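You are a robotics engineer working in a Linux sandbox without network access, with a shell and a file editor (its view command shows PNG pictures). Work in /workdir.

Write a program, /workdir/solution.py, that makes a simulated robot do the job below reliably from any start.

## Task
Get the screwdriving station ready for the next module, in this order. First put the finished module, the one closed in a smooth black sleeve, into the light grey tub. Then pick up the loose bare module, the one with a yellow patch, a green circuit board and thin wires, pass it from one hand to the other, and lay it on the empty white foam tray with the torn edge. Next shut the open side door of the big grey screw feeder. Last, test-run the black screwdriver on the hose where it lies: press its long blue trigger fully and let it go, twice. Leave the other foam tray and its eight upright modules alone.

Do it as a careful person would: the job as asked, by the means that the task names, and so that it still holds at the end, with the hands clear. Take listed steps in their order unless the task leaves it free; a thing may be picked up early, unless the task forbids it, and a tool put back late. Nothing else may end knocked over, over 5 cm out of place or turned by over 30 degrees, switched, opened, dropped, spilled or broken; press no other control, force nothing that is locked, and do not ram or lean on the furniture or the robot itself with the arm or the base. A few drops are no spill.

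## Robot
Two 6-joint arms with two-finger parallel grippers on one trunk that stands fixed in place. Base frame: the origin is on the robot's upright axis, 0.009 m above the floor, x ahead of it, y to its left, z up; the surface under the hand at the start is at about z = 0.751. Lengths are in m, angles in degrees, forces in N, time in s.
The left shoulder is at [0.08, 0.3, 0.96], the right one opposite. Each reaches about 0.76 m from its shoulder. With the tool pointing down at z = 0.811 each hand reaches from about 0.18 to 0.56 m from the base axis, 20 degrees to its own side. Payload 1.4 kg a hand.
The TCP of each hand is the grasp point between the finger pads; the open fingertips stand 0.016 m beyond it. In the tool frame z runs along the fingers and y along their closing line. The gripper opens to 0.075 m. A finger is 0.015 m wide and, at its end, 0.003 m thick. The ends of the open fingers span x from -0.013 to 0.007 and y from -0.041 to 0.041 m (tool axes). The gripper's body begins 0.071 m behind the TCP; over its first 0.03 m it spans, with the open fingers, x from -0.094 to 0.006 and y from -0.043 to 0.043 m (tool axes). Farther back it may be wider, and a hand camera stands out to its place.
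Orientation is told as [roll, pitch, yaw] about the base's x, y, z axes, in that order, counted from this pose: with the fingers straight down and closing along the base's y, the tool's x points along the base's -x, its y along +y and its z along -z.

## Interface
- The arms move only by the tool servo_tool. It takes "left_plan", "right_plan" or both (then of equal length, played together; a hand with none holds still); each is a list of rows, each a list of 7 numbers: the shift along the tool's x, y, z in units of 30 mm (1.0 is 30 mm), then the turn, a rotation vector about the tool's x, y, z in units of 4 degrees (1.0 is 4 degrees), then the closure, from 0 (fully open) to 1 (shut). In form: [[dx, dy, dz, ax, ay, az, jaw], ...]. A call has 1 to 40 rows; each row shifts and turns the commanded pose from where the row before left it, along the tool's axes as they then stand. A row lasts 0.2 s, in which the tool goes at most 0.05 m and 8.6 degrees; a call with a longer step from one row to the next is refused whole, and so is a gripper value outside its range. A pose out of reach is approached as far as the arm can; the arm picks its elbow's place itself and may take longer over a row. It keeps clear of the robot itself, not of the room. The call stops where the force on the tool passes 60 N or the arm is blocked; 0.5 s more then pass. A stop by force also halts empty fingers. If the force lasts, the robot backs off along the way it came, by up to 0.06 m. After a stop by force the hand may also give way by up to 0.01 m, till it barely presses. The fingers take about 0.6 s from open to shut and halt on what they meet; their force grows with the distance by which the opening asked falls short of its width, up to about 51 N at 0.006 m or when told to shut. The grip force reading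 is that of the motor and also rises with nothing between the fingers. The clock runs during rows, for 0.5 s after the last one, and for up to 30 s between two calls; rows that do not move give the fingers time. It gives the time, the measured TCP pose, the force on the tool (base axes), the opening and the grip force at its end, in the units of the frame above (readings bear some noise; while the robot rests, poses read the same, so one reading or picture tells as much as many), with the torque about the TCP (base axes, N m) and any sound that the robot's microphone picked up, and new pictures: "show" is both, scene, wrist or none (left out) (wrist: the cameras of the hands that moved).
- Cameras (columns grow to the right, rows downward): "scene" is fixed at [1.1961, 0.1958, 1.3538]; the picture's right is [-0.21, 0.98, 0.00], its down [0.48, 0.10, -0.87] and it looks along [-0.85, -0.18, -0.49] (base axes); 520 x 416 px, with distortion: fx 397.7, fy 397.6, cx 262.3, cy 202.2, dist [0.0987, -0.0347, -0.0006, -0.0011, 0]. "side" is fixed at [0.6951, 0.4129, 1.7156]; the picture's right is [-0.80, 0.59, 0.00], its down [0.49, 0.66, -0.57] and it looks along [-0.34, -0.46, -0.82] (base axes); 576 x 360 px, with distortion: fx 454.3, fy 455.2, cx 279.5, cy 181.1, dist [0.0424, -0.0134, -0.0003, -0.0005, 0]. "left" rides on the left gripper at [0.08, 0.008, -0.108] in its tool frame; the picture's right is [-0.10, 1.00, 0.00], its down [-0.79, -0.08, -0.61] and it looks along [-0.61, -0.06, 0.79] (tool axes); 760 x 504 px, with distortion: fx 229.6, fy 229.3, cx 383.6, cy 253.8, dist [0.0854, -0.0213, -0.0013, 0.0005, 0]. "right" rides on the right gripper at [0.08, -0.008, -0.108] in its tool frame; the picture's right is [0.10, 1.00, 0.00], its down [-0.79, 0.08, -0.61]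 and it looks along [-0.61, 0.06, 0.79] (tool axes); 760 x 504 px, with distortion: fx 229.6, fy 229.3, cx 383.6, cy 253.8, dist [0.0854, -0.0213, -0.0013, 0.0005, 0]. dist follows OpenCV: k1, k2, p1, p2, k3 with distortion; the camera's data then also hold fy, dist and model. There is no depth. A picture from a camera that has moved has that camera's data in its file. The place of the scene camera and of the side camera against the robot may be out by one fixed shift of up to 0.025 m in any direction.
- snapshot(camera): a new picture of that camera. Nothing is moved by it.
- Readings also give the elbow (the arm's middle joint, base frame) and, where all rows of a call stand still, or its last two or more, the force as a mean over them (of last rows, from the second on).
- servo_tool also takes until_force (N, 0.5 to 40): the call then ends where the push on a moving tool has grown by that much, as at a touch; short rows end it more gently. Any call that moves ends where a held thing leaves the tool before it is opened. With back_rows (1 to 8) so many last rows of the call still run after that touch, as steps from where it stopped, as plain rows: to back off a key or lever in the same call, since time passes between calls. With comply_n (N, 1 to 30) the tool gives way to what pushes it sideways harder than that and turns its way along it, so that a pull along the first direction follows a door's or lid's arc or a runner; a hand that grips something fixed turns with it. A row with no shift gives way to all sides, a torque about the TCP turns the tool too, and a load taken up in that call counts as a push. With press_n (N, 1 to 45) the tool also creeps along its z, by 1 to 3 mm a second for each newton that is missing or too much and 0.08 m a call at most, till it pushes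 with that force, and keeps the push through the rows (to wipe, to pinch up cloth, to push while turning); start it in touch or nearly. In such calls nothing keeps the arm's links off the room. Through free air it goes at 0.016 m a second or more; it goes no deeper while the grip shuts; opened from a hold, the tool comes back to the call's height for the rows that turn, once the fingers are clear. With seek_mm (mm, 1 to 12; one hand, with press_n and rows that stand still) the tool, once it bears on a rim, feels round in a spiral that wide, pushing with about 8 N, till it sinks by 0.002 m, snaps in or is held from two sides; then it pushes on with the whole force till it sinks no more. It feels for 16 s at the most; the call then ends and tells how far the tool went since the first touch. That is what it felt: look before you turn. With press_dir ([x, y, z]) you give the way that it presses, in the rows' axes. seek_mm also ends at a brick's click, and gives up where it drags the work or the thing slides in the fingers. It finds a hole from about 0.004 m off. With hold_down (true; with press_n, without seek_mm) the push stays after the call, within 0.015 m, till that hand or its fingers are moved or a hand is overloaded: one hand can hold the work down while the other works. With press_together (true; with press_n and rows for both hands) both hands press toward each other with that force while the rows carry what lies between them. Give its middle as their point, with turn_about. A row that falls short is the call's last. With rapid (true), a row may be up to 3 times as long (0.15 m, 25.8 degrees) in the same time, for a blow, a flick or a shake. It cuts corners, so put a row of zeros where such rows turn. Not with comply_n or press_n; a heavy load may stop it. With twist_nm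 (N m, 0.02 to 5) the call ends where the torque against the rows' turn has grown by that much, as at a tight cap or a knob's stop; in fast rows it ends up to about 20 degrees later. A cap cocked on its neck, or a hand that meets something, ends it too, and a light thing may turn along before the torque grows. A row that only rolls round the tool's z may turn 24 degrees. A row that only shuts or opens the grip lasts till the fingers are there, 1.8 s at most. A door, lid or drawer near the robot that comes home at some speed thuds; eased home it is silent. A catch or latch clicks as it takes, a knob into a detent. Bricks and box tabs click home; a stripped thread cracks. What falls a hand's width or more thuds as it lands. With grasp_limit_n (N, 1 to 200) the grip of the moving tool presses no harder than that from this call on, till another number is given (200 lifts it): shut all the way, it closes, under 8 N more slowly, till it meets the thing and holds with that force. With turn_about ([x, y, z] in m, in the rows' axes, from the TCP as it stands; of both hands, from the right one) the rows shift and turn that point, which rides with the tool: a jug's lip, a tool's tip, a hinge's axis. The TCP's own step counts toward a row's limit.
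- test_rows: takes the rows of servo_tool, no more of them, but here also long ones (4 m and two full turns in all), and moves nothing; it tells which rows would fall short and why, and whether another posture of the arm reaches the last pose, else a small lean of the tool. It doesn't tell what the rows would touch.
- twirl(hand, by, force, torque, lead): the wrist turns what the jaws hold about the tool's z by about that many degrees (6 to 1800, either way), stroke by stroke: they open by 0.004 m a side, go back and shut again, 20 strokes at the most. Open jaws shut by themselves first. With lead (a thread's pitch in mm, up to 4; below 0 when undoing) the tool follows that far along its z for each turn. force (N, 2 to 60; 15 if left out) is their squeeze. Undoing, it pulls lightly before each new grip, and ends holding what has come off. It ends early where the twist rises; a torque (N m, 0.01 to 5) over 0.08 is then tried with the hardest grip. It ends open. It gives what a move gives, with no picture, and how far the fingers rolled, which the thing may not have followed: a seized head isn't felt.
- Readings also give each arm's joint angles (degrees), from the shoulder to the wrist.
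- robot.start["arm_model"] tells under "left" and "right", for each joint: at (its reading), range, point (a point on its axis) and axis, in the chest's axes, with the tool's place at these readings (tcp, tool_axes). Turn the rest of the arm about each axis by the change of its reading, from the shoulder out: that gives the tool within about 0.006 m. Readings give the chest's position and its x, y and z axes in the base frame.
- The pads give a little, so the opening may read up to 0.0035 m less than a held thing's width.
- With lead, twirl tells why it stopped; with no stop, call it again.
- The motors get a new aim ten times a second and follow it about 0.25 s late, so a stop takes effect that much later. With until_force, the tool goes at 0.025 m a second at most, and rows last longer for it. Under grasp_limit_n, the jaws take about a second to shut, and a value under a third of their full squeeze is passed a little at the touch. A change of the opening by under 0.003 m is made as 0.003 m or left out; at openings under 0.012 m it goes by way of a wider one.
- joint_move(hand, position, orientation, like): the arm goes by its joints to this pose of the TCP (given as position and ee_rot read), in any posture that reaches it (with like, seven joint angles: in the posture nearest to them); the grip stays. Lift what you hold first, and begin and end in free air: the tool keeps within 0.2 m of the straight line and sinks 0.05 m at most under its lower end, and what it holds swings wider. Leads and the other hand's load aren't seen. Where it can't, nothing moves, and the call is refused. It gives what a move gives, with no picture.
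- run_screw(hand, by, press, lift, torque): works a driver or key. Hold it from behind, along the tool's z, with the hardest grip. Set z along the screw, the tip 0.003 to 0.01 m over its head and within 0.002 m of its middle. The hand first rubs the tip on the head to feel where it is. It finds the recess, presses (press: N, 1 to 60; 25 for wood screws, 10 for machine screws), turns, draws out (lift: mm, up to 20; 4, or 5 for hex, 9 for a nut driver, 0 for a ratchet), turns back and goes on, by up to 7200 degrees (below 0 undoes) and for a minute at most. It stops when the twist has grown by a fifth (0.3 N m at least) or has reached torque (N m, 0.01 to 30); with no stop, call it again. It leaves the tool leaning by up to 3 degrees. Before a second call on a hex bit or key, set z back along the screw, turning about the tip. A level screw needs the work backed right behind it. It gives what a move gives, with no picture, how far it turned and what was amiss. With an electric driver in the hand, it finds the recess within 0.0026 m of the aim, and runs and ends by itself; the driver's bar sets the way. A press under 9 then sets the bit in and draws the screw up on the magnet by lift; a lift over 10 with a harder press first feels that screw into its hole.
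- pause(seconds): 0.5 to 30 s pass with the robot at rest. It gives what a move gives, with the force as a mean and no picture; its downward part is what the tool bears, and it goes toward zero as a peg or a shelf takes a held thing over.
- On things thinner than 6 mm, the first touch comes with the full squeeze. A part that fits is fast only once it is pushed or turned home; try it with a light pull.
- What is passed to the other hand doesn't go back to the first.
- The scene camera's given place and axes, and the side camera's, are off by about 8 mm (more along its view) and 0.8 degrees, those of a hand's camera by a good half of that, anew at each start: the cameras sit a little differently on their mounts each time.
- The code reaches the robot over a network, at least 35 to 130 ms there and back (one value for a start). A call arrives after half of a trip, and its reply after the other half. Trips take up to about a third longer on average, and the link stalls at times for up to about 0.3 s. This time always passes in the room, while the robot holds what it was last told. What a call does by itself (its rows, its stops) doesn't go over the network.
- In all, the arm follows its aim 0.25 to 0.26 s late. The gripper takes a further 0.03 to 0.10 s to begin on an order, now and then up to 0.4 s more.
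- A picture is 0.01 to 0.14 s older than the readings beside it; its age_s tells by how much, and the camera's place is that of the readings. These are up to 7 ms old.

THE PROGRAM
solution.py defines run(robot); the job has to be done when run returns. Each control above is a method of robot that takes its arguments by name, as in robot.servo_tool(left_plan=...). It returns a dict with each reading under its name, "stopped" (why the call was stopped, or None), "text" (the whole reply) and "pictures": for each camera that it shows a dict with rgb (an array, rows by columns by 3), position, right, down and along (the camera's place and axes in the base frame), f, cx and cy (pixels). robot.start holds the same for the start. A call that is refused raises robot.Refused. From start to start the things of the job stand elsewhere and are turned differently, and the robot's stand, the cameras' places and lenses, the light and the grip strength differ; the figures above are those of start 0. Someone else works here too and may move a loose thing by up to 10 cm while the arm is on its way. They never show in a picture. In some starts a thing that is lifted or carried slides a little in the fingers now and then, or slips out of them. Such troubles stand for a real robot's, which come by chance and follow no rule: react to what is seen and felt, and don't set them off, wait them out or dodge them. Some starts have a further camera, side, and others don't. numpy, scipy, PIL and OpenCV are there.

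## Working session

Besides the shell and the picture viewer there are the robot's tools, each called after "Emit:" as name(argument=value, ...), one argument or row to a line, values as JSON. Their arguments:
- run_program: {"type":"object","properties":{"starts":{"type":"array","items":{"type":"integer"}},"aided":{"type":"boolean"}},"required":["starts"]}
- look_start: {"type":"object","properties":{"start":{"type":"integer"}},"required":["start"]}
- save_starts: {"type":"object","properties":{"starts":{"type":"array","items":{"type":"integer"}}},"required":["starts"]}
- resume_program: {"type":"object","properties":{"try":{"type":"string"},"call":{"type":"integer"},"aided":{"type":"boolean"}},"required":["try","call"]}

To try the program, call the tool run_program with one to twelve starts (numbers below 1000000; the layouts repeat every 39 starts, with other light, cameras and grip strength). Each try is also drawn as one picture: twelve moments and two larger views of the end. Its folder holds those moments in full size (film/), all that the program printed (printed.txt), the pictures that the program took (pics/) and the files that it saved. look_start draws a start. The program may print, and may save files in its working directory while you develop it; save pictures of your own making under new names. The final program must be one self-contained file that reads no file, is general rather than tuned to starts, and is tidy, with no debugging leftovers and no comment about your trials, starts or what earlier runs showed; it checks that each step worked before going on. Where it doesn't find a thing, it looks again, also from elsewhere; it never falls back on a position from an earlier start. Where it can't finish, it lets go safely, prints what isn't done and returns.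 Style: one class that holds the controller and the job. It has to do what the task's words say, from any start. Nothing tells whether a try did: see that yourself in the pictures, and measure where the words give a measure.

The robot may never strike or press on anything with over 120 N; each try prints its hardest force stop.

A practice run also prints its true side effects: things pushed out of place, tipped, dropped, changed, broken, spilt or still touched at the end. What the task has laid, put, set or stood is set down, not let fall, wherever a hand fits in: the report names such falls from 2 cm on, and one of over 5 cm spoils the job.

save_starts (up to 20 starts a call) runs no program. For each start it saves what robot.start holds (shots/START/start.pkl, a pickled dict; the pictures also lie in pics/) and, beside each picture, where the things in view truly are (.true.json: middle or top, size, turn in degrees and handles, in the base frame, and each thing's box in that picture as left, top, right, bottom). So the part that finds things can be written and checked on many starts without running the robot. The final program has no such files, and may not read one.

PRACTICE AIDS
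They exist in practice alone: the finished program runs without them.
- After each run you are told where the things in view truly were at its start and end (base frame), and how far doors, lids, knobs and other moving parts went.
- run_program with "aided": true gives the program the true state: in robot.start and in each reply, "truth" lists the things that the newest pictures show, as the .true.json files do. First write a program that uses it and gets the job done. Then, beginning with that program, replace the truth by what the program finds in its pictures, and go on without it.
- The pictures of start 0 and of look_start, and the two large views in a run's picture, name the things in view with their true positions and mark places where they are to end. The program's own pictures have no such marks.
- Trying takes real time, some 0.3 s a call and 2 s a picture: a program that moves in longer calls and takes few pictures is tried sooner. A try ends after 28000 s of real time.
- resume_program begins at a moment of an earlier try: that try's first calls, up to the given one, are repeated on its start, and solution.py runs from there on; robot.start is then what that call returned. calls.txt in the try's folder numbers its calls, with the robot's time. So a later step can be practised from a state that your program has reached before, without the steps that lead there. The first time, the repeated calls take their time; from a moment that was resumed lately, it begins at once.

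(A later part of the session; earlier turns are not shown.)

View /workdir/v/endv.png

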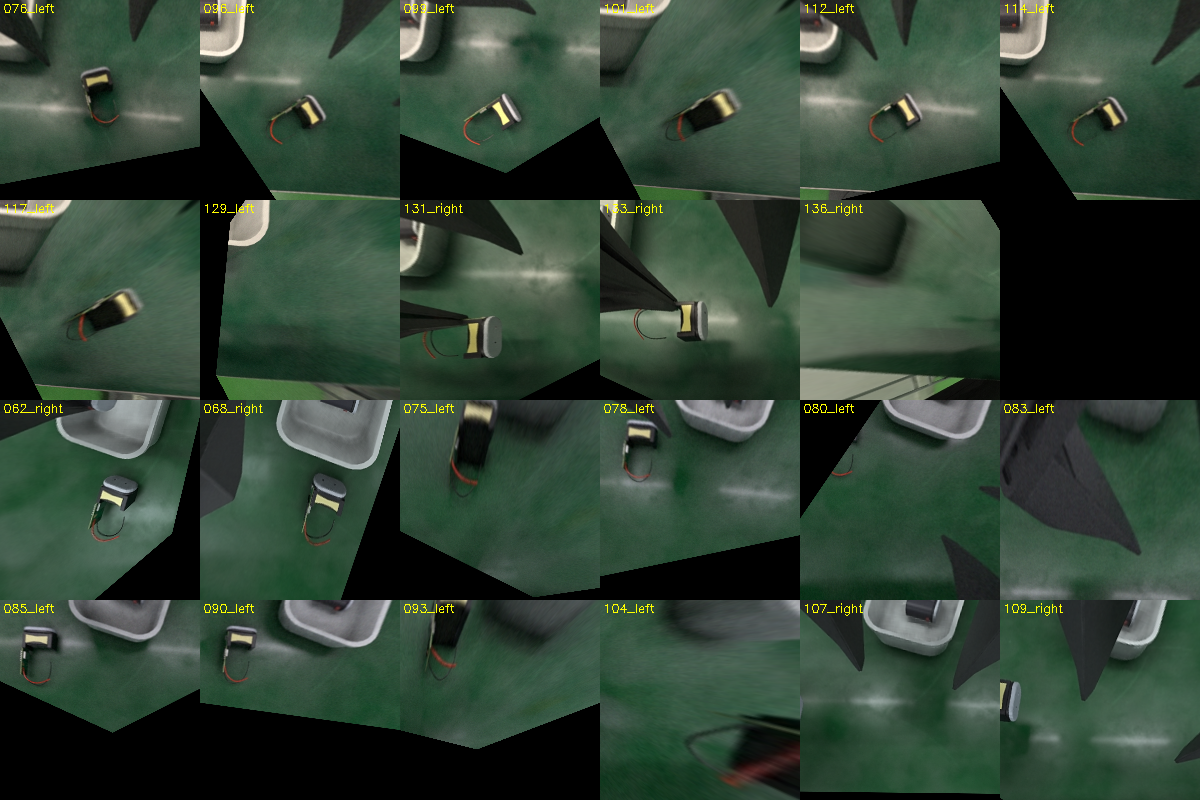

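Emit:
run_program(
  starts=[871653,142162,412629,325528,499799,132945,673792,683261],
)

```text
start 871653: the program ran to its end; ended at 336 s after 164 calls; force stops 0; side effects: none; picture: runs/048_start871653/film.png
truly, at the start (base frame, m): sleeved module middle [0.356, -0.103, 0.775], turned -61.0 degrees; pass tub middle [0.373, 0.246, 0.784], turned 95.0 degrees; electronics module middle [0.447, 0.105, 0.775], turned 139.0 degrees; torn foam tray middle [0.685, 0.033, 0.774], turned 93.0 degrees; separator door middle [0.628, -0.204, 0.981], turned to 40.0 degrees (shut 0.0, open 110.0); screwdriver trigger middle [0.441, -0.266, 0.809], turned to -0.0 degrees (shut 0.0, open 3.0); screwdriver direction switch middle [0.391, -0.301, 0.806], slid to -0.004 (shut -0.004, open 0.004); auto-feed screwdriver middle [0.483, -0.216, 0.788], turned -141.0 degrees; clear screw tube middle [0.502, -0.263, 0.829]; screwdriver hose bundle middle [0.514, -0.384, 0.774]; round sticker middle [0.591, 0.173, 0.767], turned -21.0 degrees; tape strip middle [0.543, 0.11, 0.767], turned -92.0 degrees; feeder power switch middle [0.581, -0.384, 1.081], turned to 24.0 degrees (shut -24.0, open 24.0); vibration dial middle [0.608, -0.313, 1.075], turned to 0.0 degrees (shut -110.0, open 110.0); screw feeder middle [0.713, -0.361, 0.917], turned -175.0 degrees; counter reset button middle [0.649, -0.372, 1.068], slid to -0.0 (shut 0.0, open 0.002)
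truly, at the end (base frame, m): sleeved module middle [0.377, 0.244, 0.779], turned 0.0 degrees; pass tub middle [0.373, 0.244, 0.784], turned 95.0 degrees; electronics module middle [0.68, 0.036, 0.789], turned 24.0 degrees; torn foam tray middle [0.685, 0.033, 0.774], turned 93.0 degrees; separator door middle [0.618, -0.246, 0.981], turned to -0.0 degrees (shut 0.0, open 110.0); screwdriver trigger middle [0.441, -0.266, 0.809], turned to -0.0 degrees (shut 0.0, open 3.0); screwdriver direction switch middle [0.391, -0.301, 0.806], slid to -0.004 (shut -0.004, open 0.004); screwdriver hose bundle middle [0.514, -0.384, 0.774]; feeder power switch middle [0.581, -0.384, 1.081], turned to 24.0 degrees (shut -24.0, open 24.0); clear screw tube middle [0.502, -0.263, 0.83]; auto-feed screwdriver middle [0.483, -0.216, 0.788], turned -141.0 degrees; module holder middle [0.532, 0.684, 0.783], turned -88.0 degrees; vibration dial middle [0.608, -0.313, 1.075], turned to -0.0 degrees (shut -110.0, open 110.0)
truly, parts that move: separator door turns from 0 (shut) to 110 (open) degrees: 40 at the start, -0 to 40 on the way, -0 at the end; screwdriver trigger turns from 0 (shut) to 3 (open) degrees: -0 at the start, -0 to 3.4 on the way, -0 at the end; screwdriver direction switch slides from -4 (shut) to 4 (open) mm: -4 at the start, -4 to -4 on the way, -4 at the end; feeder power switch turns from -24 (shut) to 24 (open) degrees: 24 at the start, 24 to 24 on the way, 24 at the end; vibration dial turns from -110 (shut) to 110 (open) degrees: 0 at the start, 0 to 0 on the way, -0 at the end; counter reset button slides from 0 (shut) to 2 (open) mm: -0 at the start, -0 to -0 on the way, -0 at the end; manual feed button slides from 0 (shut) to 2 (open) mm: -0 at the start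, -0 to -0 on the way, -0 at the end; change bit button slides from 0 (shut) to 2 (open) mm: -0 at the start, -0 to -0 on the way, -0 at the end
The job is done.

start 142162: the program ran to its end; ended at 344 s after 166 calls; force stops 0; side effects: none; picture: runs/048_start142162/film.png
truly, at the start (base frame, m): sleeved module middle [0.337, -0.123, 0.771], turned -62.0 degrees; pass tub middle [0.445, 0.222, 0.78], turned 165.0 degrees; electronics module middle [0.226, 0.012, 0.772], turned 104.0 degrees; torn foam tray middle [0.621, 0.05, 0.77], turned -159.0 degrees; separator door middle [0.61, -0.224, 0.977], turned to 43.3 degrees (shut 0.0, open 110.0); screwdriver trigger middle [0.421, -0.288, 0.805], turned to -0.0 degrees (shut 0.0, open 3.0); screwdriver direction switch middle [0.371, -0.322, 0.803], slid to -0.004 (shut -0.004, open 0.004); auto-feed screwdriver middle [0.463, -0.238, 0.785], turned -142.0 degrees; clear screw tube middle [0.482, -0.285, 0.826]; screwdriver hose bundle middle [0.492, -0.398, 0.77]; round sticker middle [0.574, 0.151, 0.763], turned -22.0 degrees; tape strip middle [0.526, 0.088, 0.763], turned -92.0 degrees; feeder power switch middle [0.56, -0.406, 1.078], turned to 24.0 degrees (shut -24.0, open 24.0); vibration dial middle [0.588, -0.336, 1.071], turned to 0.0 degrees (shut -110.0, open 110.0); screw feeder middle [0.692, -0.384, 0.913], turned -175.0 degrees; counter reset button middle [0.628, -0.395, 1.064], slid to -0.0 (shut 0.0, open 0.002)
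truly, at the end (base frame, m): sleeved module middle [0.446, 0.228, 0.775], turned 71.0 degrees; pass tub middle [0.445, 0.222, 0.78], turned 165.0 degrees; electronics module middle [0.634, 0.042, 0.786], turned -46.0 degrees; torn foam tray middle [0.621, 0.05, 0.77], turned -159.0 degrees; separator door middle [0.598, -0.269, 0.977], turned to 0.0 degrees (shut 0.0, open 110.0); screwdriver trigger middle [0.421, -0.288, 0.805], turned to -0.0 degrees (shut 0.0, open 3.0); screwdriver direction switch middle [0.371, -0.322, 0.803], slid to -0.004 (shut -0.004, open 0.004); screwdriver hose bundle middle [0.492, -0.398, 0.77]; clear screw tube middle [0.482, -0.285, 0.826]; feeder power switch middle [0.56, -0.406, 1.078], turned to 24.0 degrees (shut -24.0, open 24.0); auto-feed screwdriver middle [0.463, -0.238, 0.785], turned -142.0 degrees; module holder middle [0.519, 0.662, 0.777], turned -89.0 degrees; vibration dial middle [0.588, -0.336, 1.071], turned to -0.0 degrees (shut -110.0, open 110.0); counter reset button middle [0.628, -0.395, 1.064], slid to -0.0 (shut 0.0, open 0.002)
truly, parts that move: separator door turns from 0 (shut) to 110 (open) degrees: 43.3 at the start, 0 to 43.3 on the way, 0 at the end; screwdriver trigger turns from 0 (shut) to 3 (open) degrees: -0 at the start, -0 to 3.4 on the way, -0 at the end; screwdriver direction switch slides from -4 (shut) to 4 (open) mm: -4 at the start, -4 to -4 on the way, -4 at the end; feeder power switch turns from -24 (shut) to 24 (open) degrees: 24 at the start, 24 to 24 on the way, 24 at the end; vibration dial turns from -110 (shut) to 110 (open) degrees: 0 at the start, 0 to 0 on the way, -0 at the end; counter reset button slides from 0 (shut) to 2 (open) mm: -0 at the start, -0 to -0 on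 the way, -0 at the end; manual feed button slides from 0 (shut) to 2 (open) mm: -0 at the start, -0 to -0 on the way, -0 at the end; change bit button slides from 0 (shut) to 2 (open) mm: -0 at the start, -0 to -0 on the way, -0 at the end
Setback: the bare module is not where it was.
The job is done.

start 412629: the program ran to its end; ended at 287 s after 133 calls; force stops 0; side effects: none; picture: runs/048_start412629/film.png
truly, at the start (base frame, m): sleeved module middle [0.353, -0.14, 0.774], turned -60.0 degrees; pass tub middle [0.498, 0.175, 0.784], turned 14.0 degrees; electronics module middle [0.257, 0.082, 0.775], turned 125.0 degrees; torn foam tray middle [0.669, 0.0, 0.773], turned 36.0 degrees; separator door middle [0.628, -0.237, 0.98], turned to 40.0 degrees (shut 0.0, open 110.0); screwdriver trigger middle [0.442, -0.303, 0.808], turned to -0.0 degrees (shut 0.0, open 3.0); screwdriver direction switch middle [0.392, -0.339, 0.806], slid to -0.004 (shut -0.004, open 0.004); auto-feed screwdriver middle [0.483, -0.252, 0.788], turned -140.0 degrees; clear screw tube middle [0.503, -0.298, 0.829]; round sticker middle [0.584, 0.14, 0.766], turned -20.0 degrees; screwdriver hose bundle middle [0.544, -0.422, 0.773]; tape strip middle [0.537, 0.076, 0.766], turned -91.0 degrees; feeder power switch middle [0.584, -0.418, 1.081], turned to 24.0 degrees (shut -24.0, open 24.0); vibration dial middle [0.61, -0.347, 1.074], turned to 0.0 degrees (shut -110.0, open 110.0); module holder middle [0.516, 0.648, 0.78], turned -87.0 degrees; screw feeder middle [0.715, -0.393, 0.916], turned -174.0 degrees
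truly, at the end (base frame, m): sleeved module middle [0.499, 0.173, 0.778], turned -69.0 degrees; pass tub middle [0.498, 0.175, 0.784], turned 14.0 degrees; electronics module middle [0.67, 0.01, 0.789], turned -5.0 degrees; torn foam tray middle [0.67, 0.0, 0.773], turned 36.0 degrees; separator door middle [0.618, -0.28, 0.98], turned to -0.0 degrees (shut 0.0, open 110.0); screwdriver trigger middle [0.442, -0.303, 0.808], turned to -0.0 degrees (shut 0.0, open 3.0); screwdriver direction switch middle [0.393, -0.339, 0.806], slid to -0.004 (shut -0.004, open 0.004); clear screw tube middle [0.503, -0.298, 0.829]; auto-feed screwdriver middle [0.483, -0.252, 0.788], turned -140.0 degrees; feeder power switch middle [0.584, -0.418, 1.081], turned to 24.0 degrees (shut -24.0, open 24.0); screwdriver hose bundle middle [0.544, -0.422, 0.773]; vibration dial middle [0.61, -0.347, 1.074], turned to -0.0 degrees (shut -110.0, open 110.0); counter reset button middle [0.652, -0.405, 1.067], slid to -0.0 (shut 0.0, open 0.002)
truly, parts that move: separator door turns from 0 (shut) to 110 (open) degrees: 40 at the start, -0 to 40 on the way, -0 at the end; screwdriver trigger turns from 0 (shut) to 3 (open) degrees: -0 at the start, -0 to 3.4 on the way, -0 at the end; screwdriver direction switch slides from -4 (shut) to 4 (open) mm: -4 at the start, -4 to -4 on the way, -4 at the end; feeder power switch turns from -24 (shut) to 24 (open) degrees: 24 at the start, 24 to 24 on the way, 24 at the end; vibration dial turns from -110 (shut) to 110 (open) degrees: 0 at the start, 0 to 0 on the way, -0 at the end; counter reset button slides from 0 (shut) to 2 (open) mm: -0 at the start, -0 to -0 on the way, -0 at the end; manual feed button slides from 0 (shut) to 2 (open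) mm: -0 at the start, -0 to -0 on the way, -0 at the end; change bit button slides from 0 (shut) to 2 (open) mm: -0 at the start, -0 to -0 on the way, -0 at the end
The job is done.

start 325528: the program ran to its end; ended at 274 s after 140 calls; force stops 0; side effects: none; picture: runs/048_start325528/film.png
truly, at the start (base frame, m): sleeved module middle [0.34, -0.141, 0.765], turned -54.0 degrees; pass tub middle [0.416, 0.205, 0.775], turned -82.0 degrees; electronics module middle [0.291, 0.068, 0.765], turned -36.0 degrees; torn foam tray middle [0.596, 0.036, 0.764], turned 114.0 degrees; separator door middle [0.622, -0.208, 0.971], turned to 40.0 degrees (shut 0.0, open 110.0); screwdriver trigger middle [0.445, -0.293, 0.799], turned to -0.0 degrees (shut 0.0, open 3.0); screwdriver direction switch middle [0.399, -0.334, 0.796], slid to -0.004 (shut -0.004, open 0.004); auto-feed screwdriver middle [0.48, -0.238, 0.778], turned -134.0 degrees; clear screw tube middle [0.505, -0.282, 0.82]; round sticker middle [0.539, 0.162, 0.757], turned -14.0 degrees; tape strip middle [0.499, 0.094, 0.757], turned -85.0 degrees; screwdriver hose bundle middle [0.534, -0.4, 0.764]; feeder power switch middle [0.598, -0.392, 1.071], turned to 24.0 degrees (shut -24.0, open 24.0); vibration dial middle [0.617, -0.319, 1.065], turned to 0.0 degrees (shut -110.0, open 110.0); module holder middle [0.417, 0.661, 0.773], turned -81.0 degrees; reject tub middle [0.647, 0.566, 0.775], turned -80.0 degrees
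truly, at the end (base frame, m): sleeved module middle [0.417, 0.205, 0.77], turned 10.0 degrees; pass tub middle [0.416, 0.205, 0.775], turned -82.0 degrees; electronics module middle [0.598, 0.034, 0.779], turned -23.0 degrees; torn foam tray middle [0.596, 0.036, 0.764], turned 114.0 degrees; separator door middle [0.618, -0.251, 0.971], turned to 0.0 degrees (shut 0.0, open 110.0); screwdriver trigger middle [0.445, -0.293, 0.799], turned to -0.0 degrees (shut 0.0, open 3.0); screwdriver direction switch middle [0.399, -0.334, 0.797], slid to -0.004 (shut -0.004, open 0.004); module holder middle [0.417, 0.661, 0.773], turned -81.0 degrees; clear screw tube middle [0.505, -0.282, 0.82]; auto-feed screwdriver middle [0.48, -0.238, 0.778], turned -134.0 degrees; screwdriver hose bundle middle [0.534, -0.4, 0.764]; feeder power switch middle [0.598, -0.392, 1.071], turned to 24.0 degrees (shut -24.0, open 24.0); vibration dial middle [0.617, -0.319, 1.065], turned to -0.0 degrees (shut -110.0, open 110.0)
truly, parts that move: separator door turns from 0 (shut) to 110 (open) degrees: 40 at the start, 0 to 40 on the way, 0 at the end; screwdriver trigger turns from 0 (shut) to 3 (open) degrees: -0 at the start, -0 to 3.4 on the way, -0 at the end; screwdriver direction switch slides from -4 (shut) to 4 (open) mm: -4 at the start, -4 to -4 on the way, -4 at the end; feeder power switch turns from -24 (shut) to 24 (open) degrees: 24 at the start, 24 to 24 on the way, 24 at the end; vibration dial turns from -110 (shut) to 110 (open) degrees: 0 at the start, 0 to 0 on the way, -0 at the end; counter reset button slides from 0 (shut) to 2 (open) mm: -0 at the start, -0 to -0 on the way, -0 at the end; manual feed button slides from 0 (shut) to 2 (open) mm: -0 at the start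, -0 to -0 on the way, -0 at the end; change bit button slides from 0 (shut) to 2 (open) mm: -0 at the start, -0 to -0 on the way, -0 at the end
The job is done.

start 499799: the program ran to its end; ended at 328 s after 170 calls; force stops 0; side effects: none; picture: runs/048_start499799/film.png
truly, at the start (base frame, m): sleeved module middle [0.323, -0.172, 0.777], turned -59.0 degrees; pass tub middle [0.321, 0.17, 0.785], turned 4.0 degrees; electronics module middle [0.29, -0.064, 0.777], turned -13.0 degrees; torn foam tray middle [0.712, -0.112, 0.775], turned -66.0 degrees; separator door middle [0.595, -0.269, 0.982], turned to 33.6 degrees (shut 0.0, open 110.0); screwdriver trigger middle [0.414, -0.332, 0.811], turned to -0.0 degrees (shut 0.0, open 3.0); auto-feed screwdriver middle [0.454, -0.28, 0.79], turned -139.0 degrees; clear screw tube middle [0.475, -0.326, 0.831]; screwdriver hose bundle middle [0.494, -0.433, 0.776]; round sticker middle [0.547, 0.113, 0.768], turned -19.0 degrees; tape strip middle [0.501, 0.048, 0.768], turned -90.0 degrees; vibration dial middle [0.583, -0.373, 1.076], turned to 0.0 degrees (shut -110.0, open 110.0); module holder middle [0.468, 0.621, 0.784], turned -86.0 degrees; feeder power switch middle [0.558, -0.444, 1.083], turned to 24.0 degrees (shut -24.0, open 24.0); reject tub middle [0.689, 0.507, 0.785], turned -85.0 degrees; screw feeder middle [0.689, -0.416, 0.918], turned -172.0 degrees
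truly, at the end (base frame, m): sleeved module middle [0.317, 0.169, 0.781], turned -89.0 degrees; pass tub middle [0.321, 0.17, 0.785], turned 4.0 degrees; electronics module middle [0.728, -0.11, 0.791], turned -7.0 degrees; torn foam tray middle [0.712, -0.112, 0.775], turned -66.0 degrees; separator door middle [0.59, -0.305, 0.982], turned to 0.0 degrees (shut 0.0, open 110.0); screwdriver trigger middle [0.414, -0.332, 0.811], turned to -0.0 degrees (shut 0.0, open 3.0); screwdriver direction switch middle [0.365, -0.369, 0.808], slid to -0.004 (shut -0.004, open 0.004); clear screw tube middle [0.475, -0.326, 0.831]; auto-feed screwdriver middle [0.454, -0.28, 0.79], turned -139.0 degrees; screwdriver hose bundle middle [0.494, -0.433, 0.776]; feeder power switch middle [0.558, -0.444, 1.083], turned to 24.0 degrees (shut -24.0, open 24.0); module holder middle [0.468, 0.621, 0.784], turned -86.0 degrees; vibration dial middle [0.583, -0.373, 1.076], turned to -0.0 degrees (shut -110.0, open 110.0); counter reset button middle [0.626, -0.429, 1.07], slid to -0.0 (shut 0.0, open 0.002)
truly, parts that move: separator door turns from 0 (shut) to 110 (open) degrees: 33.6 at the start, 0 to 33.6 on the way, 0 at the end; screwdriver trigger turns from 0 (shut) to 3 (open) degrees: -0 at the start, -0 to 3.4 on the way, -0 at the end; vibration dial turns from -110 (shut) to 110 (open) degrees: 0 at the start, 0 to 0 on the way, -0 at the end; feeder power switch turns from -24 (shut) to 24 (open) degrees: 24 at the start, 24 to 24 on the way, 24 at the end; manual feed button slides from 0 (shut) to 2 (open) mm: -0 at the start, -0 to -0 on the way, -0 at the end; change bit button slides from 0 (shut) to 2 (open) mm: -0 at the start, -0 to -0 on the way, -0 at the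 end; screwdriver direction switch slides from -4 (shut) to 4 (open) mm: -4 at the start, -4 to -4 on the way, -4 at the end; counter reset button slides from 0 (shut) to 2 (open) mm: -0 at the start, -0 to -0 on the way, -0 at the end
The job is done.

start 132945: the program ran to its end; ended at 304 s after 146 calls; force stops 0; side effects: none; picture: runs/048_start132945/film.png
truly, at the start (base frame, m): sleeved module middle [0.346, -0.124, 0.766], turned -64.0 degrees; pass tub middle [0.436, 0.123, 0.774], turned 171.0 degrees; electronics module middle [0.396, -0.042, 0.766], turned 170.0 degrees; torn foam tray middle [0.673, -0.006, 0.765], turned -111.0 degrees; separator door middle [0.614, -0.238, 0.972], turned to 40.0 degrees (shut 0.0, open 110.0); screwdriver trigger middle [0.424, -0.292, 0.8], turned to -0.0 degrees (shut 0.0, open 3.0); screwdriver direction switch middle [0.373, -0.325, 0.797], slid to -0.004 (shut -0.004, open 0.004); auto-feed screwdriver middle [0.469, -0.244, 0.779], turned -144.0 degrees; clear screw tube middle [0.486, -0.291, 0.82]; screwdriver hose bundle middle [0.494, -0.402, 0.765]; round sticker middle [0.593, 0.141, 0.758], turned -24.0 degrees; tape strip middle [0.543, 0.08, 0.758], turned -94.0 degrees; feeder power switch middle [0.559, -0.415, 1.072], turned to 24.0 degrees (shut -24.0, open 24.0); vibration dial middle [0.59, -0.346, 1.066], turned to 0.0 degrees (shut -110.0, open 110.0); screw feeder middle [0.692, -0.399, 0.908], turned -177.0 degrees; counter reset button middle [0.628, -0.406, 1.059], slid to -0.0 (shut 0.0, open 0.002)
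truly, at the end (base frame, m): sleeved module middle [0.434, 0.121, 0.77], turned -98.0 degrees; pass tub middle [0.436, 0.123, 0.774], turned 171.0 degrees; electronics module middle [0.685, 0.0, 0.78], turned 0.0 degrees; torn foam tray middle [0.673, -0.006, 0.765], turned -111.0 degrees; separator door middle [0.602, -0.28, 0.972], turned to -0.0 degrees (shut 0.0, open 110.0); screwdriver trigger middle [0.424, -0.292, 0.8], turned to -0.0 degrees (shut 0.0, open 3.0); screwdriver direction switch middle [0.373, -0.325, 0.797], slid to -0.004 (shut -0.004, open 0.004); screwdriver hose bundle middle [0.494, -0.402, 0.765]; clear screw tube middle [0.486, -0.291, 0.821]; feeder power switch middle [0.559, -0.415, 1.072], turned to 24.0 degrees (shut -24.0, open 24.0); auto-feed screwdriver middle [0.469, -0.244, 0.779], turned -144.0 degrees; vibration dial middle [0.59, -0.346, 1.066], turned to -0.0 degrees (shut -110.0, open 110.0); counter reset button middle [0.628, -0.406, 1.059], slid to -0.0 (shut 0.0, open 0.002); module holder middle [0.556, 0.653, 0.772], turned -91.0 degrees
truly, parts that move: separator door turns from 0 (shut) to 110 (open) degrees: 40 at the start, -0 to 40 on the way, -0 at the end; screwdriver trigger turns from 0 (shut) to 3 (open) degrees: -0 at the start, -0 to 3.4 on the way, -0 at the end; screwdriver direction switch slides from -4 (shut) to 4 (open) mm: -4 at the start, -4 to -4 on the way, -4 at the end; feeder power switch turns from -24 (shut) to 24 (open) degrees: 24 at the start, 24 to 24 on the way, 24 at the end; vibration dial turns from -110 (shut) to 110 (open) degrees: 0 at the start, 0 to 0 on the way, -0 at the end; counter reset button slides from 0 (shut) to 2 (open) mm: -0 at the start, -0 to -0 on the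 way, -0 at the end; manual feed button slides from 0 (shut) to 2 (open) mm: -0 at the start, -0 to -0 on the way, -0 at the end; change bit button slides from 0 (shut) to 2 (open) mm: -0 at the start, -0 to -0 on the way, -0 at the end
The job is done.

start 673792: the program ran to its end; ended at 299 s after 140 calls; force stops 0; side effects: none; picture: runs/048_start673792/film.png
truly, at the start (base frame, m): sleeved module middle [0.414, -0.055, 0.762], turned -62.0 degrees; pass tub middle [0.393, 0.165, 0.771], turned -50.0 degrees; electronics module middle [0.384, 0.035, 0.762], turned 168.0 degrees; torn foam tray middle [0.694, -0.004, 0.76], turned -96.0 degrees; separator door middle [0.682, -0.164, 0.967], turned to 36.4 degrees (shut 0.0, open 110.0); screwdriver trigger middle [0.497, -0.22, 0.796], turned to -0.0 degrees (shut 0.0, open 3.0); screwdriver direction switch middle [0.446, -0.254, 0.793], slid to -0.004 (shut -0.004, open 0.004); clear screw tube middle [0.558, -0.218, 0.816]; auto-feed screwdriver middle [0.54, -0.171, 0.775], turned -142.0 degrees; screwdriver hose bundle middle [0.568, -0.332, 0.761]; tape strip middle [0.605, 0.155, 0.754], turned -93.0 degrees; round sticker middle [0.653, 0.217, 0.754], turned -22.0 degrees; feeder power switch middle [0.635, -0.34, 1.068], turned to 24.0 degrees (shut -24.0, open 24.0); vibration dial middle [0.663, -0.27, 1.062], turned to 0.0 degrees (shut -110.0, open 110.0); counter reset button middle [0.703, -0.329, 1.055], slid to -0.0 (shut 0.0, open 0.002); screw feeder middle [0.767, -0.319, 0.903], turned -175.0 degrees
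truly, at the end (base frame, m): sleeved module middle [0.394, 0.165, 0.766], turned 41.0 degrees; pass tub middle [0.393, 0.165, 0.771], turned -50.0 degrees; electronics module middle [0.693, 0.011, 0.776], turned 21.0 degrees; torn foam tray middle [0.694, -0.004, 0.76], turned -96.0 degrees; separator door middle [0.674, -0.203, 0.967], turned to -0.0 degrees (shut 0.0, open 110.0); screwdriver trigger middle [0.497, -0.22, 0.796], turned to -0.0 degrees (shut 0.0, open 3.0); screwdriver direction switch middle [0.446, -0.254, 0.793], slid to -0.004 (shut -0.004, open 0.004); screwdriver hose bundle middle [0.568, -0.332, 0.761]
truly, parts that move: separator door turns from 0 (shut) to 110 (open) degrees: 36.4 at the start, -0 to 36.4 on the way, -0 at the end; screwdriver trigger turns from 0 (shut) to 3 (open) degrees: -0 at the start, -0 to 3.4 on the way, -0 at the end; screwdriver direction switch slides from -4 (shut) to 4 (open) mm: -4 at the start, -4 to -4 on the way, -4 at the end; feeder power switch turns from -24 (shut) to 24 (open) degrees: 24 at the start, 24 to 24 on the way, 24 at the end; vibration dial turns from -110 (shut) to 110 (open) degrees: 0 at the start, 0 to 0 on the way, -0 at the end; counter reset button slides from 0 (shut) to 2 (open) mm: -0 at the start, -0 to -0 on the way, -0 at the end; manual feed button slides from 0 (shut) to 2 (open) mm: -0 at the start, -0 to -0 on the way, -0 at the end; change bit button slides from 0 (shut) to 2 (open) mm: -0 at the start, -0 to -0 on the way, -0 at the end
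The job is done.

start 683261: the program ran to its end; ended at 340 s after 167 calls; force stops 0; side effects: none; picture: runs/048_start683261/film.png
truly, at the start (base frame, m): sleeved module middle [0.415, -0.139, 0.772], turned -64.0 degrees; pass tub middle [0.506, 0.115, 0.78], turned 101.0 degrees; electronics module middle [0.297, 0.008, 0.772], turned 117.0 degrees; torn foam tray middle [0.697, -0.099, 0.77], turned -98.0 degrees; separator door middle [0.685, -0.252, 0.977], turned to 45.0 degrees (shut 0.0, open 110.0); screwdriver trigger middle [0.492, -0.308, 0.806], turned to -0.0 degrees (shut 0.0, open 3.0); screwdriver direction switch middle [0.44, -0.341, 0.803], slid to -0.004 (shut -0.004, open 0.004); auto-feed screwdriver middle [0.537, -0.26, 0.785], turned -144.0 degrees; clear screw tube middle [0.554, -0.308, 0.826]; screwdriver hose bundle middle [0.556, -0.432, 0.771]; vibration dial middle [0.657, -0.364, 1.072], turned to 0.0 degrees (shut -110.0, open 110.0); feeder power switch middle [0.626, -0.433, 1.078], turned to 24.0 degrees (shut -24.0, open 24.0); tape strip middle [0.614, 0.062, 0.764], turned -95.0 degrees; round sticker middle [0.665, 0.123, 0.764], turned -24.0 degrees; screw feeder middle [0.758, -0.418, 0.913], turned -178.0 degrees; counter reset button middle [0.694, -0.425, 1.065], slid to -0.0 (shut 0.0, open 0.002)
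truly, at the end (base frame, m): sleeved module middle [0.512, 0.118, 0.775], turned 10.0 degrees; pass tub middle [0.506, 0.116, 0.78], turned 101.0 degrees; electronics module middle [0.704, -0.092, 0.786], turned 5.0 degrees; torn foam tray middle [0.697, -0.099, 0.77], turned -98.0 degrees; separator door middle [0.67, -0.298, 0.977], turned to -0.0 degrees (shut 0.0, open 110.0); screwdriver trigger middle [0.492, -0.308, 0.806], turned to -0.0 degrees (shut 0.0, open 3.0); screwdriver direction switch middle [0.44, -0.341, 0.803], slid to -0.004 (shut -0.004, open 0.004); screwdriver hose bundle middle [0.556, -0.432, 0.771]; clear screw tube middle [0.554, -0.308, 0.826]; auto-feed screwdriver middle [0.537, -0.26, 0.785], turned -144.0 degrees; feeder power switch middle [0.626, -0.433, 1.078], turned to 24.0 degrees (shut -24.0, open 24.0)
truly, parts that move: separator door turns from 0 (shut) to 110 (open) degrees: 45 at the start, -0 to 45 on the way, -0 at the end; screwdriver trigger turns from 0 (shut) to 3 (open) degrees: -0 at the start, -0 to 3.4 on the way, -0 at the end; screwdriver direction switch slides from -4 (shut) to 4 (open) mm: -4 at the start, -4 to -4 on the way, -4 at the end; vibration dial turns from -110 (shut) to 110 (open) degrees: 0 at the start, 0 to 0 on the way, -0 at the end; feeder power switch turns from -24 (shut) to 24 (open) degrees: 24 at the start, 24 to 24 on the way, 24 at the end; counter reset button slides from 0 (shut) to 2 (open) mm: -0 at the start, -0 to -0 on the way, -0 at the end; manual feed button slides from 0 (shut) to 2 (open) mm: -0 at the start, -0 to -0 on the way, -0 at the end; change bit button slides from 0 (shut) to 2 (open) mm: -0 at the start, -0 to -0 on the way, -0 at the end
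Setback: the sleeved module is not where it was.
The job is done.
```

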